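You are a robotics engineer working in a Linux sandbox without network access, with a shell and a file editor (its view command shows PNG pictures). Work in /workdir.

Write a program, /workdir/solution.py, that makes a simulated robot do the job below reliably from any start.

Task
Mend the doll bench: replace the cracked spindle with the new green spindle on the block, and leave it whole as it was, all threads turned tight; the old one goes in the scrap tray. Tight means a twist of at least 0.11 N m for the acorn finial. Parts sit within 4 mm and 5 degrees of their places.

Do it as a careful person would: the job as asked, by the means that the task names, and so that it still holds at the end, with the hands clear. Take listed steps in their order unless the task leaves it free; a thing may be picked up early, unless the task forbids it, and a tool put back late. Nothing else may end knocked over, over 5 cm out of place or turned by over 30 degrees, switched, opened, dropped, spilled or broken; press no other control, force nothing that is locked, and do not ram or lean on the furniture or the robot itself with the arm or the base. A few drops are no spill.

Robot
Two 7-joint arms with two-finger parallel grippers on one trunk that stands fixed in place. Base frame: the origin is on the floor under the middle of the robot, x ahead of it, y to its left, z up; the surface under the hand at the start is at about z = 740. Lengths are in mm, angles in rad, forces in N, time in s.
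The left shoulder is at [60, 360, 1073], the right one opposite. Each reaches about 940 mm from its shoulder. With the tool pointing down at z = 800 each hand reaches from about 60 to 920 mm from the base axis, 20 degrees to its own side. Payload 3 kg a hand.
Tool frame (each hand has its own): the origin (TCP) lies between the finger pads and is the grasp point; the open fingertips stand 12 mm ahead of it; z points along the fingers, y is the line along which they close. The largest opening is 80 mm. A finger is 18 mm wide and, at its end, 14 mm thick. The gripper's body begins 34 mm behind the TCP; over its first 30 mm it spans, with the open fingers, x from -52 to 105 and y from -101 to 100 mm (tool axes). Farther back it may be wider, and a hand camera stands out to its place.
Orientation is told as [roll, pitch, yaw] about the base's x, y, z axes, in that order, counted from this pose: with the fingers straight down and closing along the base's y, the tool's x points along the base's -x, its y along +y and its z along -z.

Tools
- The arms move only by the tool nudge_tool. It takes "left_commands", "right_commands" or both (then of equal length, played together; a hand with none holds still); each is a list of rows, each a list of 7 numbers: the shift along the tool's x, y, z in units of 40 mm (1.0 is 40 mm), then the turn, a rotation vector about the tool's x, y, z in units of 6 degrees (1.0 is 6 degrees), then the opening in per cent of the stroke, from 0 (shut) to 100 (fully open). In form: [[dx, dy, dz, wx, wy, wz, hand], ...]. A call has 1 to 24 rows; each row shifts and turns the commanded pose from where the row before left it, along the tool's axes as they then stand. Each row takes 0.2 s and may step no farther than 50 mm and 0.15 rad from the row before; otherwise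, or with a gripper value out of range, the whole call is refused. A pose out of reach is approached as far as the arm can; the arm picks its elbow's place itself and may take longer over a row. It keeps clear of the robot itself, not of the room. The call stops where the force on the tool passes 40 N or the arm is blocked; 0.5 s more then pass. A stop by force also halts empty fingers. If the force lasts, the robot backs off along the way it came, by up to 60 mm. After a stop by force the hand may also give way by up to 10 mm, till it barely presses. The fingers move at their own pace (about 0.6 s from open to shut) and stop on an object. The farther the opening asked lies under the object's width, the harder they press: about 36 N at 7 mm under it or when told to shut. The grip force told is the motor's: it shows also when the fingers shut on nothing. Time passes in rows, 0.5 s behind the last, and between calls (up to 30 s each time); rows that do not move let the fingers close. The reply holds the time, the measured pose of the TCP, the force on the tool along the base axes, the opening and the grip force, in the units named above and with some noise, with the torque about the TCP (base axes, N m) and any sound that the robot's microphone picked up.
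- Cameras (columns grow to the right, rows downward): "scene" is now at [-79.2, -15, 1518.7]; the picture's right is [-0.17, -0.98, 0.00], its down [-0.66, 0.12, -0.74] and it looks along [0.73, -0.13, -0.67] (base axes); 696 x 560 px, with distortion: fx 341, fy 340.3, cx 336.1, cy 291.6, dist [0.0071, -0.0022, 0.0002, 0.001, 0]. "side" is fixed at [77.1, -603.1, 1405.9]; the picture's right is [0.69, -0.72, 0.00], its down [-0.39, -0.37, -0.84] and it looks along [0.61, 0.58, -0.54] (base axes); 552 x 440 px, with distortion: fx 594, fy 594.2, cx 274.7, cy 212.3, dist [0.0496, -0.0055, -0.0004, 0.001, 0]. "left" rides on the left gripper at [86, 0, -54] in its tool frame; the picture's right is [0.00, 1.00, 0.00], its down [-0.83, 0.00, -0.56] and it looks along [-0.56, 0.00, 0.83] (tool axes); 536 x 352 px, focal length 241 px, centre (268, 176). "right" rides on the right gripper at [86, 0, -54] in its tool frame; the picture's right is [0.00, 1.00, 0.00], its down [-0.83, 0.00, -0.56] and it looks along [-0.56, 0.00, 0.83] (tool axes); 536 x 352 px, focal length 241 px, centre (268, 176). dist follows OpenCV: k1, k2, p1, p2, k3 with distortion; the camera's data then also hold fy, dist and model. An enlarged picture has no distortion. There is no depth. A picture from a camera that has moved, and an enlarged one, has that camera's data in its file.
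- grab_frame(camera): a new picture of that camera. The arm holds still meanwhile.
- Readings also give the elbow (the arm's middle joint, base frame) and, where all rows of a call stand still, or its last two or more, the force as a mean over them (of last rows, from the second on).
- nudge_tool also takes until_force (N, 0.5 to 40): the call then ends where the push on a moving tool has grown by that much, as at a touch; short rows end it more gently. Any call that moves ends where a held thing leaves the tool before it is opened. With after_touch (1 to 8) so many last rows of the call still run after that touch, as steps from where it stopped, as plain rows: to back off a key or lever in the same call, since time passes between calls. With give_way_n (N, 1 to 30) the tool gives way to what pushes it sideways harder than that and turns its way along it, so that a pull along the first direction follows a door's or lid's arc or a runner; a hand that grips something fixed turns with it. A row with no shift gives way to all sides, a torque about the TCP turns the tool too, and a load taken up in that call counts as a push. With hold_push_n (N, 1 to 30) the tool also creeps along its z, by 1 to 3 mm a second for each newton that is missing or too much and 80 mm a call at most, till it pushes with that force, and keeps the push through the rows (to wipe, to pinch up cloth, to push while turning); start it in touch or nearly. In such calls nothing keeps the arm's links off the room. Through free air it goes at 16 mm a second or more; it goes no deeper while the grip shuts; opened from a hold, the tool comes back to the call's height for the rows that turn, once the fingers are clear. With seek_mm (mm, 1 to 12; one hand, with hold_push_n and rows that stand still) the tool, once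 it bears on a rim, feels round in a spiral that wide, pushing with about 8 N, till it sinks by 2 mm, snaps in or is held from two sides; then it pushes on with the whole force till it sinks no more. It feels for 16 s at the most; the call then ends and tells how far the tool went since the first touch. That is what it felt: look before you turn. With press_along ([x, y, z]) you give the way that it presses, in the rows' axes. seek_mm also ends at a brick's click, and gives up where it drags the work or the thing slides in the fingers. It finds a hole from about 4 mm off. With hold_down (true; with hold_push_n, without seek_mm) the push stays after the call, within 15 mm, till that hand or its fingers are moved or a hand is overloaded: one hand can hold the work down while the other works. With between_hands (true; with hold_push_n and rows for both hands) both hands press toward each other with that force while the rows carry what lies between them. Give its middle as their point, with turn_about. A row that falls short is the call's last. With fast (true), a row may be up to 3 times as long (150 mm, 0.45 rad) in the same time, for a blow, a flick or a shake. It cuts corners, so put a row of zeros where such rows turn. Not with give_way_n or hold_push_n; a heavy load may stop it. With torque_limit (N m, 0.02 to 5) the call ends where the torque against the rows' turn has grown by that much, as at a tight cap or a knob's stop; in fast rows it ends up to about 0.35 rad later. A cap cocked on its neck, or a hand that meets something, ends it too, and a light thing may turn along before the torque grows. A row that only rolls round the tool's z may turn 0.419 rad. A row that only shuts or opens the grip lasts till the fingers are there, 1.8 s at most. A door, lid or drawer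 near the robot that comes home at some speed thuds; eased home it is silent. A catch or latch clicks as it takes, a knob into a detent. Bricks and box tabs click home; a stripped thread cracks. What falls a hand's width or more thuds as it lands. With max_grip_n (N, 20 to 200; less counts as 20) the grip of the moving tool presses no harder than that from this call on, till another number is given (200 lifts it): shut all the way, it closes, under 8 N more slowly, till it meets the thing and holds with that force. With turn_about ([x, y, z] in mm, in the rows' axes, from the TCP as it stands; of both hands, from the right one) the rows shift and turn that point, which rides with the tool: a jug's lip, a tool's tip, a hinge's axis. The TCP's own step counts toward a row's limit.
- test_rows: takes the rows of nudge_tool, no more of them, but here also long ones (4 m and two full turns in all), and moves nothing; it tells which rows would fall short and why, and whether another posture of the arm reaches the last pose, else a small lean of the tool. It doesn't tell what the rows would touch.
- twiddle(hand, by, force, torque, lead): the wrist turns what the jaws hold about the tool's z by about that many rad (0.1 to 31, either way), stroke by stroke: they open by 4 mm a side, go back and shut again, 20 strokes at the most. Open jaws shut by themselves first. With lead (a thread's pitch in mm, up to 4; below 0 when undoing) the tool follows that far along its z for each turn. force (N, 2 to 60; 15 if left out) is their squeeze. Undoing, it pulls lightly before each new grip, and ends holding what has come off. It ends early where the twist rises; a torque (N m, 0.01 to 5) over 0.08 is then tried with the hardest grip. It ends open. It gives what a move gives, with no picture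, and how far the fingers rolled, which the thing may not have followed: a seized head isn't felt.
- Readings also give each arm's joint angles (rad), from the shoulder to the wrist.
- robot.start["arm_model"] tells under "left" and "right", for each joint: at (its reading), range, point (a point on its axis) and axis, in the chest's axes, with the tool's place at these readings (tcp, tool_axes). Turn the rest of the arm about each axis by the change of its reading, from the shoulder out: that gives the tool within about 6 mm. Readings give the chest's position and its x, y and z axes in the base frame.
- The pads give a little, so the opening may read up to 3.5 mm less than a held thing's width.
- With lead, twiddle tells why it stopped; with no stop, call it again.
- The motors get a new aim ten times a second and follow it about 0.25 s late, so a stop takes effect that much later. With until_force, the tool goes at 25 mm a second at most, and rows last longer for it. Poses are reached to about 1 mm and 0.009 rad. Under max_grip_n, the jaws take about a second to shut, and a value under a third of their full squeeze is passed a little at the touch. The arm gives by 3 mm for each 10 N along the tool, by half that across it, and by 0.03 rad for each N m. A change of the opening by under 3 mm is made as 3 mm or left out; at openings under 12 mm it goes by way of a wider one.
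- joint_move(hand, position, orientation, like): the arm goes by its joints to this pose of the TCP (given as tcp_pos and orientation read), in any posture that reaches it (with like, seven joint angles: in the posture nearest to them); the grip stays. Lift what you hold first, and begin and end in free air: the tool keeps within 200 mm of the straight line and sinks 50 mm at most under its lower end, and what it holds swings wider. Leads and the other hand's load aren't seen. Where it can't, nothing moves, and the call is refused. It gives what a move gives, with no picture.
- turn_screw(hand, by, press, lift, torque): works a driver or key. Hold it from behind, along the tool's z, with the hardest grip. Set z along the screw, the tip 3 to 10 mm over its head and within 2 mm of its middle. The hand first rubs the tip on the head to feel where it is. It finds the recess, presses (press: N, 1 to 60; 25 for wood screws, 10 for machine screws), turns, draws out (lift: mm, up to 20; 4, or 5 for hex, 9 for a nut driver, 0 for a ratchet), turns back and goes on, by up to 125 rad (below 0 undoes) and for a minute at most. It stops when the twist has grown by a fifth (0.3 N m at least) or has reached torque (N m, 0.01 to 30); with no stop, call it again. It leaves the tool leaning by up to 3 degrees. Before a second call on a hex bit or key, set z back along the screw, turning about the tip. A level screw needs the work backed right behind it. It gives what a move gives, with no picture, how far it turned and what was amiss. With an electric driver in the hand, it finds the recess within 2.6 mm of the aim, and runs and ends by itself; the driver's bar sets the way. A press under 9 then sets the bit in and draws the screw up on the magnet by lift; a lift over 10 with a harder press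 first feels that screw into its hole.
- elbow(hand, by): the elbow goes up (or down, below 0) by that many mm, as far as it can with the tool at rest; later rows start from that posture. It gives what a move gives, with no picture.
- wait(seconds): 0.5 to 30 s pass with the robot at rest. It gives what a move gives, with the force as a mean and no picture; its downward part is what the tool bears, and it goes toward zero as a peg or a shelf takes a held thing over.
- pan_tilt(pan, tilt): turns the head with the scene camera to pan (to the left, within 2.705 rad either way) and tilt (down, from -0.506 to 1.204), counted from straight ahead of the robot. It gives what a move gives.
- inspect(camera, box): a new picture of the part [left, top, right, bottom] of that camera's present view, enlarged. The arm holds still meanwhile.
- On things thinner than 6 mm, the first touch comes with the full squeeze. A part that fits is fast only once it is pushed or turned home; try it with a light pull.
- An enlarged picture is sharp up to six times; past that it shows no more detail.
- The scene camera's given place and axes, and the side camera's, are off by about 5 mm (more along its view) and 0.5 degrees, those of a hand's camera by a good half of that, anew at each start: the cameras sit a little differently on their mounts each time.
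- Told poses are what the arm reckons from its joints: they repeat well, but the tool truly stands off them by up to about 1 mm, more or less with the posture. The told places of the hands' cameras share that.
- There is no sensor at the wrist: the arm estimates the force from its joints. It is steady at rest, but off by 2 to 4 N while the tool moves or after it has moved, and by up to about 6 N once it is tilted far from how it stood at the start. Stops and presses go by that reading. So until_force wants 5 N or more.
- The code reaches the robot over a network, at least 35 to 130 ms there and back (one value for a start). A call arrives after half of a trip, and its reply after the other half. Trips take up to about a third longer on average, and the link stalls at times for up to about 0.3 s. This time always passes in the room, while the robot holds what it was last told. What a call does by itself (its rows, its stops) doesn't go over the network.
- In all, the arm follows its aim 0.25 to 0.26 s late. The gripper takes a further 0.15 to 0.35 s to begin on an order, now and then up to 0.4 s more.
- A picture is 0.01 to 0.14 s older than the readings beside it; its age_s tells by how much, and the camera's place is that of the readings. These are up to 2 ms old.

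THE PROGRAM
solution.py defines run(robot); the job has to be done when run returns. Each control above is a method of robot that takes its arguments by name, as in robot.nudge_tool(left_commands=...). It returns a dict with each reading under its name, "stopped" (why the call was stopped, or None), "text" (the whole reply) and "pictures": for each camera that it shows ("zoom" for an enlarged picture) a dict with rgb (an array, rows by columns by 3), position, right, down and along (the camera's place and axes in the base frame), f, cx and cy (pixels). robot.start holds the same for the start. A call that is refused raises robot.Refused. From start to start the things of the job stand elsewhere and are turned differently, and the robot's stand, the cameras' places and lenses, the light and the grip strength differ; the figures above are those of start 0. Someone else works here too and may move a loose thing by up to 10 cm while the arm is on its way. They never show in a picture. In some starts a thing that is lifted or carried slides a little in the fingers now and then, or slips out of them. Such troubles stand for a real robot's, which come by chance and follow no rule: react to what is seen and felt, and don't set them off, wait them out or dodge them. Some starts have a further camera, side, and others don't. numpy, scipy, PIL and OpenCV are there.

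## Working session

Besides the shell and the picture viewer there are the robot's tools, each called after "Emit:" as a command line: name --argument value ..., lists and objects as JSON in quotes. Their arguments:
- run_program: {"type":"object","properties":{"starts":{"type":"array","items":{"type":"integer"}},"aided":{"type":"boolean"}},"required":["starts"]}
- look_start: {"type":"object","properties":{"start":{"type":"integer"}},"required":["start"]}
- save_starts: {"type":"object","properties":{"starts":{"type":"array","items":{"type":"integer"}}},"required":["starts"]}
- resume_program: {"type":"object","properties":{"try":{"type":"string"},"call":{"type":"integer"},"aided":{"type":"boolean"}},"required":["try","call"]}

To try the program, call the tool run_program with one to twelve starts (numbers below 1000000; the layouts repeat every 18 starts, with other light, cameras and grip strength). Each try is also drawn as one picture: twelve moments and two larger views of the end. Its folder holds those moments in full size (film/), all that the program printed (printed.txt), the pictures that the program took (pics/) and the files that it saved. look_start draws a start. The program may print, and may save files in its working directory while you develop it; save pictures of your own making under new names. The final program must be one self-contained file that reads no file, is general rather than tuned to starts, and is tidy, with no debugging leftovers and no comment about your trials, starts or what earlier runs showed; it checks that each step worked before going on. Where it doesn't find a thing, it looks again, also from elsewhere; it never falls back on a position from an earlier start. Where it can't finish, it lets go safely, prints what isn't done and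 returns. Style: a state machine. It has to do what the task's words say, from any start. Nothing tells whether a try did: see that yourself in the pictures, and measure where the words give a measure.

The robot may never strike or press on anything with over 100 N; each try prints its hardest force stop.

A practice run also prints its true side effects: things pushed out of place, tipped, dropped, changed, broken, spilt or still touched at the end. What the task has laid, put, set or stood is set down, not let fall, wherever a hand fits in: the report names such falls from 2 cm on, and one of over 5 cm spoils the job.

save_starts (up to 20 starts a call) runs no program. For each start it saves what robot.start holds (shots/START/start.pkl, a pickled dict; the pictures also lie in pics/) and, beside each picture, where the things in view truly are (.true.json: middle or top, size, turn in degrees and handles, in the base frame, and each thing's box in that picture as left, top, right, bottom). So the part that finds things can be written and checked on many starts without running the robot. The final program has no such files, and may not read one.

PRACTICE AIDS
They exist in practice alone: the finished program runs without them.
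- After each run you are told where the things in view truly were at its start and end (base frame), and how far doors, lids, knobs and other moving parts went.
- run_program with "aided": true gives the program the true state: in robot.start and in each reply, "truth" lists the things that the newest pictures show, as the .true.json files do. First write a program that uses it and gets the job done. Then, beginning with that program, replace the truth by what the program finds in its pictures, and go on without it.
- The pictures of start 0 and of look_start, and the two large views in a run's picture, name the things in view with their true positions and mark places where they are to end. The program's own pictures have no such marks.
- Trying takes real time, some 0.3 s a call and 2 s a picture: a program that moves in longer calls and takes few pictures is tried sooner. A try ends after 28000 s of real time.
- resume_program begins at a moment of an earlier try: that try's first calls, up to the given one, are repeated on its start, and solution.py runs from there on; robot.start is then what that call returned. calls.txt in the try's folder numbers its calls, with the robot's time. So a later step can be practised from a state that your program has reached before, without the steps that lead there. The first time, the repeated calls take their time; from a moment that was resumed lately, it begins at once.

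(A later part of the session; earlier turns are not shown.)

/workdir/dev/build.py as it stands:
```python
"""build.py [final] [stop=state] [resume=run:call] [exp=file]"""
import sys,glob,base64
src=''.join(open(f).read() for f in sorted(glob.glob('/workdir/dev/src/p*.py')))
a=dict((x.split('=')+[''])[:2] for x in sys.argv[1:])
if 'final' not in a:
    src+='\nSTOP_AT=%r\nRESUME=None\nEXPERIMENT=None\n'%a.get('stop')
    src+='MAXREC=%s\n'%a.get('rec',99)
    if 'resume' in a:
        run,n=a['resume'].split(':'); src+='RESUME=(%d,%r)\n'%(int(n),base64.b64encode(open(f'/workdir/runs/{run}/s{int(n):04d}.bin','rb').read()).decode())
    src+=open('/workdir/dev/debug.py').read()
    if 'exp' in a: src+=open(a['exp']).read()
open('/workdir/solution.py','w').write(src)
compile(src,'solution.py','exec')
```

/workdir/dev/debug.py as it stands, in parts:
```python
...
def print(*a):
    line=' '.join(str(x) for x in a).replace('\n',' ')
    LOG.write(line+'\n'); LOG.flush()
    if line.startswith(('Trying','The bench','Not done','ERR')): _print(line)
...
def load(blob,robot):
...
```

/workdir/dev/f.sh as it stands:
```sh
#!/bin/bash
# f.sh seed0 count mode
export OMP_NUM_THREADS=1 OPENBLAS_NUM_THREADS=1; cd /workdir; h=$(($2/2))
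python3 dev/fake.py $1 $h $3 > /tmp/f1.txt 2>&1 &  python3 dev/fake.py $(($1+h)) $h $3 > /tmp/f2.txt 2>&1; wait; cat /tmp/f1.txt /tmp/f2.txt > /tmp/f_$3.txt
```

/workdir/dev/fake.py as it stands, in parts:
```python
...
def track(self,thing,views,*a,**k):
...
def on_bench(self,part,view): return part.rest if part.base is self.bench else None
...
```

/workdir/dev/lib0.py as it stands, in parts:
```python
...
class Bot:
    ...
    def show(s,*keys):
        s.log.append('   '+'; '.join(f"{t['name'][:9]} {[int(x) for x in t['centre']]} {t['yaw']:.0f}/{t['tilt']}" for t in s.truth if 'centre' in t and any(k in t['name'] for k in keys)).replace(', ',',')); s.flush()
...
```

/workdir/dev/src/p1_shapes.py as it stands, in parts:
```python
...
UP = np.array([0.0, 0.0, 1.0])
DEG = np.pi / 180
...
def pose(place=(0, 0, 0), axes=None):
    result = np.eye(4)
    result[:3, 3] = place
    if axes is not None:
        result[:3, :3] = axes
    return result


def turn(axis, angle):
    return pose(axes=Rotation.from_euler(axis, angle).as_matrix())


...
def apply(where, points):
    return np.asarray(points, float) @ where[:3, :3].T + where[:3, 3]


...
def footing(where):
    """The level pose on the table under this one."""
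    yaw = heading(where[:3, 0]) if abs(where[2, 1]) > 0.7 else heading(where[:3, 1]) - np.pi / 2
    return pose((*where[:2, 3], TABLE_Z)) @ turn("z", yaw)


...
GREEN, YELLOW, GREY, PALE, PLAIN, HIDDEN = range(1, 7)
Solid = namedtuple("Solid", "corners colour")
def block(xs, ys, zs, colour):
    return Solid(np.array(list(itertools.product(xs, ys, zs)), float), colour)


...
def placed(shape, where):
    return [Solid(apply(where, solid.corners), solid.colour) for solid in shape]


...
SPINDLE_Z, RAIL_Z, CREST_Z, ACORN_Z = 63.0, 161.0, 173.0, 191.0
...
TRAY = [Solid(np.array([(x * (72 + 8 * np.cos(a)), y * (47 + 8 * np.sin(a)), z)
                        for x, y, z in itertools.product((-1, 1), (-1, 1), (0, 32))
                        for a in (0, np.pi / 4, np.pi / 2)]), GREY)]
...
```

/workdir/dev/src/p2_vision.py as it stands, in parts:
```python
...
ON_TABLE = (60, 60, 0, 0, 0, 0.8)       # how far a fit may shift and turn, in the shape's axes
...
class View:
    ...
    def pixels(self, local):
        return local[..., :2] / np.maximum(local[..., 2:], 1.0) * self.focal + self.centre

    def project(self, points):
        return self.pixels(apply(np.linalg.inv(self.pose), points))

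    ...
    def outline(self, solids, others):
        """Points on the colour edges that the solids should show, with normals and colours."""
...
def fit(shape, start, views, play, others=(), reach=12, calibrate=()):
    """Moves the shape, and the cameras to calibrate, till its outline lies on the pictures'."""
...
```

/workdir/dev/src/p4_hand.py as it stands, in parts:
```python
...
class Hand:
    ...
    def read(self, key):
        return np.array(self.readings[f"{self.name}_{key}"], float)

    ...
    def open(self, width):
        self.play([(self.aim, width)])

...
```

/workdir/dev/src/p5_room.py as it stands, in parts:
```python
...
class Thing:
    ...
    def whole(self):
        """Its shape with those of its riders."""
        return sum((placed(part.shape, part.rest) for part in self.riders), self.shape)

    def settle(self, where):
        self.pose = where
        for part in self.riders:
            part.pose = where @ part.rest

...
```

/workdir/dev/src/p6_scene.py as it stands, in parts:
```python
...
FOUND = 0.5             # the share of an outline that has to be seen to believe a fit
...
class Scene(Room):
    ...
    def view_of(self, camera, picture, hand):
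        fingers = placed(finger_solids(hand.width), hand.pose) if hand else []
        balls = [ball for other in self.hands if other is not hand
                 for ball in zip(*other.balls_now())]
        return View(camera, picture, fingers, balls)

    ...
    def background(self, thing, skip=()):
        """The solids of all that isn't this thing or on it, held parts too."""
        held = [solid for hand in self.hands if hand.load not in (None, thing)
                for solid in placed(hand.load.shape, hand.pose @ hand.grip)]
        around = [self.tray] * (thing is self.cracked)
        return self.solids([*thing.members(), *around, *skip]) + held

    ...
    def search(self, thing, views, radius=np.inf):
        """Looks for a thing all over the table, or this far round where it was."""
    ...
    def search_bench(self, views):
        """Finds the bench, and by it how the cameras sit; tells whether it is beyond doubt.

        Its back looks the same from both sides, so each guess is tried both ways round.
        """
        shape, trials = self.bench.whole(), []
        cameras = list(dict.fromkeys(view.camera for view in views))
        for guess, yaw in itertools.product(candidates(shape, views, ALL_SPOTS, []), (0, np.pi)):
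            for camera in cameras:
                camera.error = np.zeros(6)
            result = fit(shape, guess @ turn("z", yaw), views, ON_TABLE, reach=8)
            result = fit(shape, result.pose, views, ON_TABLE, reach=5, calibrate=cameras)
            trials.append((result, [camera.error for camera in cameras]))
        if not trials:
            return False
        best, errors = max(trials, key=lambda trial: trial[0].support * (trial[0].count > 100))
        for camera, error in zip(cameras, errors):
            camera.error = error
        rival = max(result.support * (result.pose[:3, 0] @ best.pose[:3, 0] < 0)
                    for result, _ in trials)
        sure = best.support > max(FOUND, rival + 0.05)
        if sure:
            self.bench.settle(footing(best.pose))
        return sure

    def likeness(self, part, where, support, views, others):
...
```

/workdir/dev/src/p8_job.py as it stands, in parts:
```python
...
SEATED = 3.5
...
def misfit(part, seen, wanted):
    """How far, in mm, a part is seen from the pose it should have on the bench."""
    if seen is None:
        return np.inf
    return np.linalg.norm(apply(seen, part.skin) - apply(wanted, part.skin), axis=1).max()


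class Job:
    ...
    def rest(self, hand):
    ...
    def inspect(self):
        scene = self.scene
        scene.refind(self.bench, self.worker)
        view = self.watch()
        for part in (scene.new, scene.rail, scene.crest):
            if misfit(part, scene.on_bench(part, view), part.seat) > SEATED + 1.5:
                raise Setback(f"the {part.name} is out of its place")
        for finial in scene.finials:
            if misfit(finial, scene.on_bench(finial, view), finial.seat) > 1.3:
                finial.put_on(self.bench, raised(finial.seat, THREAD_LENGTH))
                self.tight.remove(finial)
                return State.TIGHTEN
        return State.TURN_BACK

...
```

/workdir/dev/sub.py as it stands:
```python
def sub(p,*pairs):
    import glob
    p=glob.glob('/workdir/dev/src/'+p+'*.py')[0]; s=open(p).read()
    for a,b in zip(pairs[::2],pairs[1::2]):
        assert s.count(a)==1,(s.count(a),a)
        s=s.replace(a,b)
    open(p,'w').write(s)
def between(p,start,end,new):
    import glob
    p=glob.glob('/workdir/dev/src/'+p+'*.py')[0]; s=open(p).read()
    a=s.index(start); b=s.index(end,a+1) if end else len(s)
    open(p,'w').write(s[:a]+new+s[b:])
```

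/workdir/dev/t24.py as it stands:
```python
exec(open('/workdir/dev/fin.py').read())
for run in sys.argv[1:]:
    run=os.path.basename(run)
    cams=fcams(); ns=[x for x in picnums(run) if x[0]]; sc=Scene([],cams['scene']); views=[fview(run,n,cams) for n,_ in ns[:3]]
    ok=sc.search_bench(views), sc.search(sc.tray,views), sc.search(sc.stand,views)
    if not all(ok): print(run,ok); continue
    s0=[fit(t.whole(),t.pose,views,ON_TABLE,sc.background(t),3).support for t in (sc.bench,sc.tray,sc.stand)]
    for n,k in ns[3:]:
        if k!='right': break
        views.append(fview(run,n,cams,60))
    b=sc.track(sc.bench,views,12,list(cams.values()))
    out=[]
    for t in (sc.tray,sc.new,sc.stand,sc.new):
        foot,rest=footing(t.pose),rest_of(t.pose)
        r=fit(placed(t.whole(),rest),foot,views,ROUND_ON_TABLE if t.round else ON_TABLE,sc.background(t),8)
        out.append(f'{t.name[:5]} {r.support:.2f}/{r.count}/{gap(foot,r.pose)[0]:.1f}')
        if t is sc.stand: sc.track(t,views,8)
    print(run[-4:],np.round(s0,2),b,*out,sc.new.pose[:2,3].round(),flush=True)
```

```bash
cd /workdir; python3 - <<'EOF'
exec(open('/workdir/dev/sub.py').read())
sub('p8','''            if misfit(finial, scene.on_bench(finial, view), finial.seat) > 1.3:
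''','''            rest = scene.on_bench(finial, view)
            if misfit(finial, rest, finial.seat) > SEATED or rest[2, 3] > ACORN_Z + 0.9:
''')
EOF
ls shots | tr '\n' ' '; df -h /workdir | tail -1
```

```text
0 1 10 11 12 13 14 15 16 17 2 2000 2001 2002 2003 2004 2005 2006 2007 2008 2009 2010 2011 2012 2013 2014 2015 2016 2017 2018 2019 2020 2021 2022 2023 2024 2025 2026 2027 2028 2029 2030 2031 2032 2033 2034 2035 2036 2037 2038 2039 2040 2041 2042 2043 2044 2045 2046 2047 2048 2049 2050 2051 2052 2053 2054 2055 2056 2057 2058 2059 2060 2061 2062 2063 2064 2065 2066 2067 2068 2069 2070 2071 2072 2073 2074 2075 2076 2077 2078 2079 3 4 5 6 7 8 9 /dev/vda        252G  5.5G   76G   7% /
```

Emit:
save_starts --starts '[3000,3001,3002,3003,3004,3005,3006,3007,3008,3009,3010,3011,3012,3013,3014,3015,3016,3017,3018,3019]'

```text
shots/3000: start.pkl, pics/000_scene.true.json, pics/000_right.true.json, pics/000_left.true.json, pics/000_side.true.json
shots/3001: start.pkl, pics/000_scene.true.json, pics/000_right.true.json, pics/000_left.true.json, pics/000_side.true.json
shots/3002: start.pkl, pics/000_scene.true.json, pics/000_right.true.json, pics/000_left.true.json, pics/000_side.true.json
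shots/3003: start.pkl, pics/000_scene.true.json, pics/000_right.true.json, pics/000_left.true.json, pics/000_side.true.json
shots/3004: start.pkl, pics/000_scene.true.json, pics/000_right.true.json, pics/000_left.true.json, pics/000_side.true.json
shots/3005: start.pkl, pics/000_scene.true.json, pics/000_right.true.json, pics/000_left.true.json, pics/000_side.true.json
shots/3006: start.pkl, pics/000_scene.true.json, pics/000_right.true.json, pics/000_left.true.json, pics/000_side.true.json
shots/3007: start.pkl, pics/000_scene.true.json, pics/000_right.true.json, pics/000_left.true.json, pics/000_side.true.json
shots/3008: start.pkl, pics/000_scene.true.json, pics/000_right.true.json, pics/000_left.true.json, pics/000_side.true.json
shots/3009: start.pkl, pics/000_scene.true.json, pics/000_right.true.json, pics/000_left.true.json, pics/000_side.true.json
shots/3010: start.pkl, pics/000_scene.true.json, pics/000_right.true.json, pics/000_left.true.json, pics/000_side.true.json
shots/3011: start.pkl, pics/000_scene.true.json, pics/000_right.true.json, pics/000_left.true.json, pics/000_side.true.json
shots/3012: start.pkl, pics/000_scene.true.json, pics/000_right.true.json, pics/000_left.true.json, pics/000_side.true.json
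shots/3013: start.pkl, pics/000_scene.true.json, pics/000_right.true.json, pics/000_left.true.json, pics/000_side.true.json
shots/3014: start.pkl, pics/000_scene.true.json, pics/000_right.true.json, pics/000_left.true.json, pics/000_side.true.json
shots/3015: start.pkl, pics/000_scene.true.json, pics/000_right.true.json, pics/000_left.true.json, pics/000_side.true.json
shots/3016: start.pkl, pics/000_scene.true.json, pics/000_right.true.json, pics/000_left.true.json, pics/000_side.true.json
shots/3017: start.pkl, pics/000_scene.true.json, pics/000_right.true.json, pics/000_left.true.json, pics/000_side.true.json
shots/3018: start.pkl, pics/000_scene.true.json, pics/000_right.true.json, pics/000_left.true.json, pics/000_side.true.json
shots/3019: start.pkl, pics/000_scene.true.json, pics/000_right.true.json, pics/000_left.true.json, pics/000_side.true.json
```

```bash
cd /workdir; export OMP_NUM_THREADS=1; cat > dev/t26.py <<'EOF'
"""survey on saved starts"""
exec(open('/workdir/dev/off.py').read())
class R:
    Refused=KeyError
for s in sys.argv[1:]:
    r=R(); r.start=pickle.load(open(f'/workdir/shots/{s}/start.pkl','rb')); job=Job(r); sc=job.scene; P=r.start['pictures']
    views=[sc.view_of(h.camera,P[h.name],h) for h in job.hands]+[sc.view_of(sc.head_camera,P['scene'],None)]
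    T=sum((json.load(open(f)) if isinstance(json.load(open(f)),list) else json.load(open(f))['things'] for f in glob.glob(f'/workdir/shots/{s}/pics/*.true.json')),[])
    ok=sc.search_bench(views), sc.search(sc.tray,views), sc.search(sc.stand,views)
    out=[]
    for t,o,key,off in zip((sc.bench,sc.tray,sc.stand),ok,('seat','scrap','green spindle'),((0,-32.5,0),(0,0,0),(0,0,0))):
        if not o: out.append('NONE'); continue
        c=apply(t.pose,off)[:2]; e=min([np.linalg.norm(c-np.array(x.get('centre') or x.get('top'))[:2]) for x in T if key in x['name']]+[999])
        out.append(f"{fit(t.whole(),t.pose,views,ON_TABLE,sc.background(t),3).support:.2f}/{e:.0f}")
    print(s,*out,end=' | ',flush=True)
EOF
python3 dev/t26.py $(seq 3000 3019) $(seq 2000 2029) > /tmp/a.txt 2>&1 & python3 dev/t26.py $(seq 2030 2079) > /tmp/b.txt 2>&1; wait; cat /tmp/a.txt /tmp/b.txt | tr '|' '\n' | grep -E "NONE|0\.[0-5][0-9]/|/[0-9][0-9]|Error|line" | tr '\n' '|'; cat /tmp/a.txt /tmp/b.txt | tr '|' '\n' | wc -l
```

```text
 3007 0.94/1 0.59/2 0.88/2 | 3011 0.94/4 0.54/9 0.87/5 | 3017 0.81/3 0.49/4 0.72/8 | 3019 0.97/2 0.59/3 0.89/1 | 2001 0.91/3 0.52/3 0.91/1 | 2017 0.92/3 0.58/4 0.82/5 | 2022 0.93/4 0.45/8 0.83/6 | 2029 0.93/2 0.57/1 0.82/1 | 2030 0.94/1 NONE 0.95/2 | 2036 0.92/2 0.58/4 0.91/1 | 2037 0.89/8 0.77/10 0.93/9 | 2039 0.92/1 0.58/1 0.75/2 | 2040 0.95/1 0.50/3 0.83/3 | 2042 0.91/6 0.88/4 0.83/10 | 2046 0.96/2 0.51/2 0.95/2 | 2049 0.75/5 0.44/3 0.53/2 | 2058 0.90/5 0.59/7 0.87/7 | 2071 0.96/1 0.57/2 0.93/1 | 2075 0.94/4 0.42/6 0.89/6 |100
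```

```bash
cd /workdir; export OMP_NUM_THREADS=1; cat > dev/t27.py <<'EOF'
exec(open('/workdir/dev/off.py').read())
class R:
    Refused=KeyError
rows=[]
for s in sys.argv[1:]:
    r=R(); r.start=pickle.load(open(f'/workdir/shots/{s}/start.pkl','rb')); job=Job(r); sc=job.scene; P=r.start['pictures']
    views=[sc.view_of(h.camera,P[h.name],h) for h in job.hands]+[sc.view_of(sc.head_camera,P['scene'],None)]
    T=sum((json.load(open(f)) if isinstance(json.load(open(f)),list) else json.load(open(f))['things'] for f in glob.glob(f'/workdir/shots/{s}/pics/*.true.json')),[])
    sc.search_bench(views); x=[x for x in T if 'scrap' in x['name']][0]; c=(x.get('centre') or x.get('top'))
    W=pose((*c[:2],740))@turn('z',x['yaw']*DEG); res=fit(TRAY,W,views,ON_TABLE,sc.background(sc.tray),5); print(s,int(s)%18,res.support,[round(fit(TRAY,W,[v],ON_TABLE,sc.background(sc.tray),5).support,2) for v in views])
    row=[]
    for v in views:
        p=np.rint(v.project(W[:3,3]+16*UP)).astype(int)
        for im in (P[v.camera.name]['rgb'][...,::-1],cv2.cvtColor((v.match[GREY]*255).astype(np.uint8),cv2.COLOR_GRAY2BGR)):
            im=cv2.getRectSubPix(np.ascontiguousarray(im),(111,91),tuple(map(float,p))); im=cv2.resize(im,None,fx=2,fy=2)
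            row.append(im)
        q,_,_=v.outline(placed(TRAY,res.pose),sc.background(sc.tray))
        for a in v.pixels(q)[::2]: cv2.circle(row[-1],tuple(np.rint((a-p+(55,45))*2+.5).astype(int)),0,(0,0,255),-1)
    rows.append(np.hstack(row))
cv2.imwrite('/workdir/pics/show.png',np.vstack(rows))
EOF
python3 dev/t27.py 2030 2075 2049 2022
```

```text
2030 14 0.3740013664452989 [0.71, 0.0, 0.72]
2075 5 0.4218784918821939 [0.57, 0.59, 0.43]
2049 15 0.4516915136302903 [0.64, 0.96, 0.75]
2022 6 0.4527985952597766 [0.45, 0.57, 0.71]
```

View /workdir/pics/show.png

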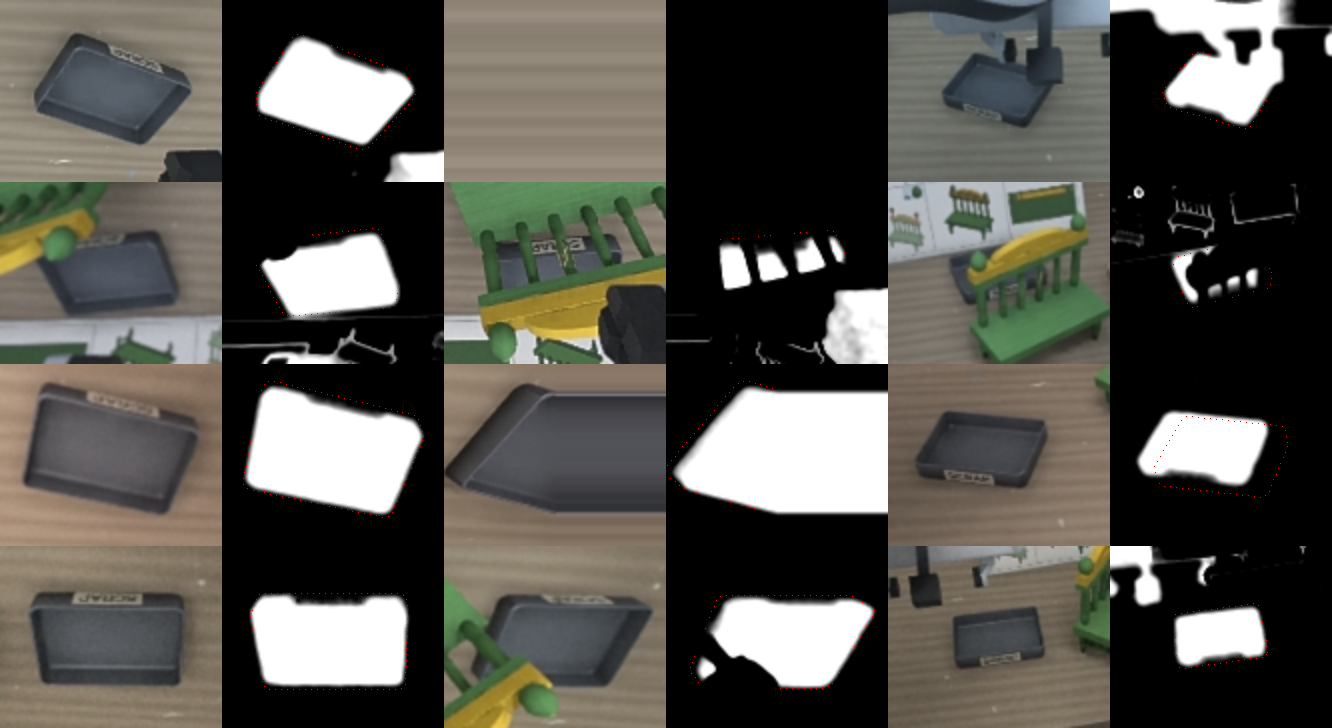

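```bash
cd /workdir; export OMP_NUM_THREADS=1; python3 - <<'EOF'
exec(open('/workdir/dev/sub.py').read())
sub('p6','''        sure = best.support > max(FOUND, rival + 0.05)
        if sure:
            self.bench.settle(footing(best.pose))
        return sure
''','''        if best.support < max(FOUND, rival + 0.05):
            return False
        self.bench.settle(footing(best.pose))
        return self.track(self.bench, views, 12, cameras)
''')
EOF
cat > dev/t28.py <<'EOF'
exec(open('/workdir/dev/off.py').read())
class R:
    Refused=KeyError
def tray(inset=0,top=0,r=8,label=0,h=32):
    t=[Solid(np.array([(x*(80-d-r+r*np.cos(a)),y*(55-d-r+r*np.sin(a)),z) for x,y,(z,d) in itertools.product((-1,1),(-1,1),((0,inset),(h,top))) for a in (0,np.pi/4,np.pi/2)]),GREY)]
    if label: t+=[block((-30,30),(y,y),(0,h+.1),HIDDEN) for y in (-56,56)]
    return t
V=[{},dict(label=1),dict(inset=2),dict(inset=1,top=1),dict(inset=-1,top=-1),dict(r=4),dict(h=30),dict(inset=1,top=1,label=1)]
res=[]
for s in sys.argv[1:]:
    r=R(); r.start=pickle.load(open(f'/workdir/shots/{s}/start.pkl','rb')); job=Job(r); sc=job.scene; P=r.start['pictures']
    views=[sc.view_of(h.camera,P[h.name],h) for h in job.hands]+[sc.view_of(sc.head_camera,P['scene'],None)]
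    T=sum((json.load(open(f)) if isinstance(json.load(open(f)),list) else json.load(open(f))['things'] for f in glob.glob(f'/workdir/shots/{s}/pics/*.true.json')),[])
    ok=sc.search_bench(views); x=[x for x in T if 'scrap' in x['name']][0]; c=(x.get('centre') or x.get('top'))
    W=pose((*c[:2],740))@turn('z',x['yaw']*DEG)
    res.append([ok*fit(sc.bench.whole(),sc.bench.pose,views,ON_TABLE,(),3).support]+[fit(tray(**v),W,views,ON_TABLE,sc.background(sc.tray),8).support for v in V])
res=np.array(res); print(res.mean(0).round(2)); print(np.sort(res,0)[:3].round(2))
EOF
python3 dev/t28.py $(seq 3000 3019) $(seq 2000 2029) > /tmp/a.txt 2>&1 & python3 dev/t28.py $(seq 2030 2079) > /tmp/b.txt 2>&1; wait; cat /tmp/a.txt /tmp/b.txt
```

```text
[0.91 0.72 0.79 0.82 0.79 0.57 0.69 0.77 0.87]
[[0.81 0.45 0.5  0.54 0.53 0.33 0.4  0.5  0.53]
 [0.81 0.49 0.61 0.65 0.64 0.34 0.42 0.56 0.74]
 [0.83 0.52 0.62 0.66 0.64 0.34 0.45 0.6  0.74]]
[0.91 0.73 0.8  0.83 0.8  0.57 0.7  0.77 0.87]
[[0.74 0.38 0.44 0.57 0.52 0.28 0.37 0.5  0.55]
 [0.75 0.44 0.54 0.58 0.57 0.33 0.4  0.56 0.7 ]
 [0.8  0.46 0.58 0.63 0.62 0.35 0.45 0.61 0.73]]
```

```bash
cd /workdir; export OMP_NUM_THREADS=1; sed -i 's/^V=.*/V=[dict(inset=2),dict(inset=3),dict(inset=4),dict(inset=3,top=1),dict(inset=2,top=1,r=6),dict(inset=3,top=0.5,r=5),dict(inset=2,top=.5,label=1),dict(inset=3,top=.5,label=1),dict(inset=3,top=.5,label=1,r=5)]/' dev/t28.py
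python3 dev/t28.py $(seq 3000 3019) $(seq 2000 2029) > /tmp/a.txt 2>&1 & python3 dev/t28.py $(seq 2030 2079) > /tmp/b.txt 2>&1; wait; cat /tmp/a.txt /tmp/b.txt
```

```text
[0.91 0.82 0.84 0.85 0.83 0.82 0.83 0.91 0.92 0.91]
[[0.81 0.54 0.55 0.56 0.55 0.53 0.53 0.54 0.55 0.53]
 [0.81 0.65 0.66 0.65 0.6  0.65 0.66 0.74 0.65 0.66]
 [0.83 0.66 0.67 0.69 0.63 0.68 0.66 0.8  0.75 0.75]]
[0.91 0.83 0.84 0.86 0.83 0.82 0.84 0.91 0.93 0.92]
[[0.74 0.57 0.53 0.57 0.62 0.57 0.6  0.62 0.67 0.66]
 [0.75 0.58 0.62 0.62 0.66 0.58 0.62 0.75 0.8  0.77]
 [0.8  0.63 0.63 0.66 0.66 0.64 0.64 0.8  0.81 0.78]]
```

```bash
cd /workdir; export OMP_NUM_THREADS=1; python3 - <<'EOF'
exec(open('/workdir/dev/sub.py').read())
between('p1','TRAY = [Solid','TRAY_SIZE =','''TRAY = [Solid(np.array([(x * (72 + radius * np.cos(a)), y * (47 + radius * np.sin(a)), z)
                        for x in (-1, 1) for y in (-1, 1) for z, radius in ((0, 4.5), (32, 8))
                        for a in (0, np.pi / 4, np.pi / 2)]), GREY)]
''')
EOF
python3 dev/t26.py $(seq 3000 3019) $(seq 2000 2029) > /tmp/a.txt 2>&1 & python3 dev/t26.py $(seq 2030 2079) > /tmp/b.txt 2>&1; wait; cat /tmp/a.txt /tmp/b.txt | tr '|' '\n' | grep -E "NONE|0\.[0-5][0-9]/|/[0-9][0-9]|Error|line" | tr '\n' '|'; echo
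python3 dev/t24.py runs/074_start* > /tmp/a.txt & python3 dev/t24.py runs/072_start* > /tmp/b.txt; wait; cat /tmp/a.txt /tmp/b.txt | sed 's/.*tray \([0-9.]*\).*/\1/' | tr '\n' ' '; dev/f.sh 0 4 none; cat /tmp/f_none.txt; python3 dev/build.py final; cp -r dev/src dev/src_bak_0500
```

```text
 3017 0.81/3 0.54/3 0.73/8 | 2042 0.91/6 0.94/4 0.83/10 | 2049 0.75/5 0.61/3 0.53/2 | 2075 0.94/4 0.54/5 0.89/6 |
0.89 0.88 0.93 0.82 0.88 0.93 0.79 0.87 0.84 0.80 0.83 0.94 0.76 0.87 0.84 0.83 0.82 0.93 0.79 0.85 0.83 0.90 0.86 0.89 0 L0 OK 14s rows2530 home0/0 
1 L1 OK 15s rows2595 home0/0 
2 L2 OK 16s rows2628 home0/0 
3 L3 OK 14s rows2448 home1/0 
```

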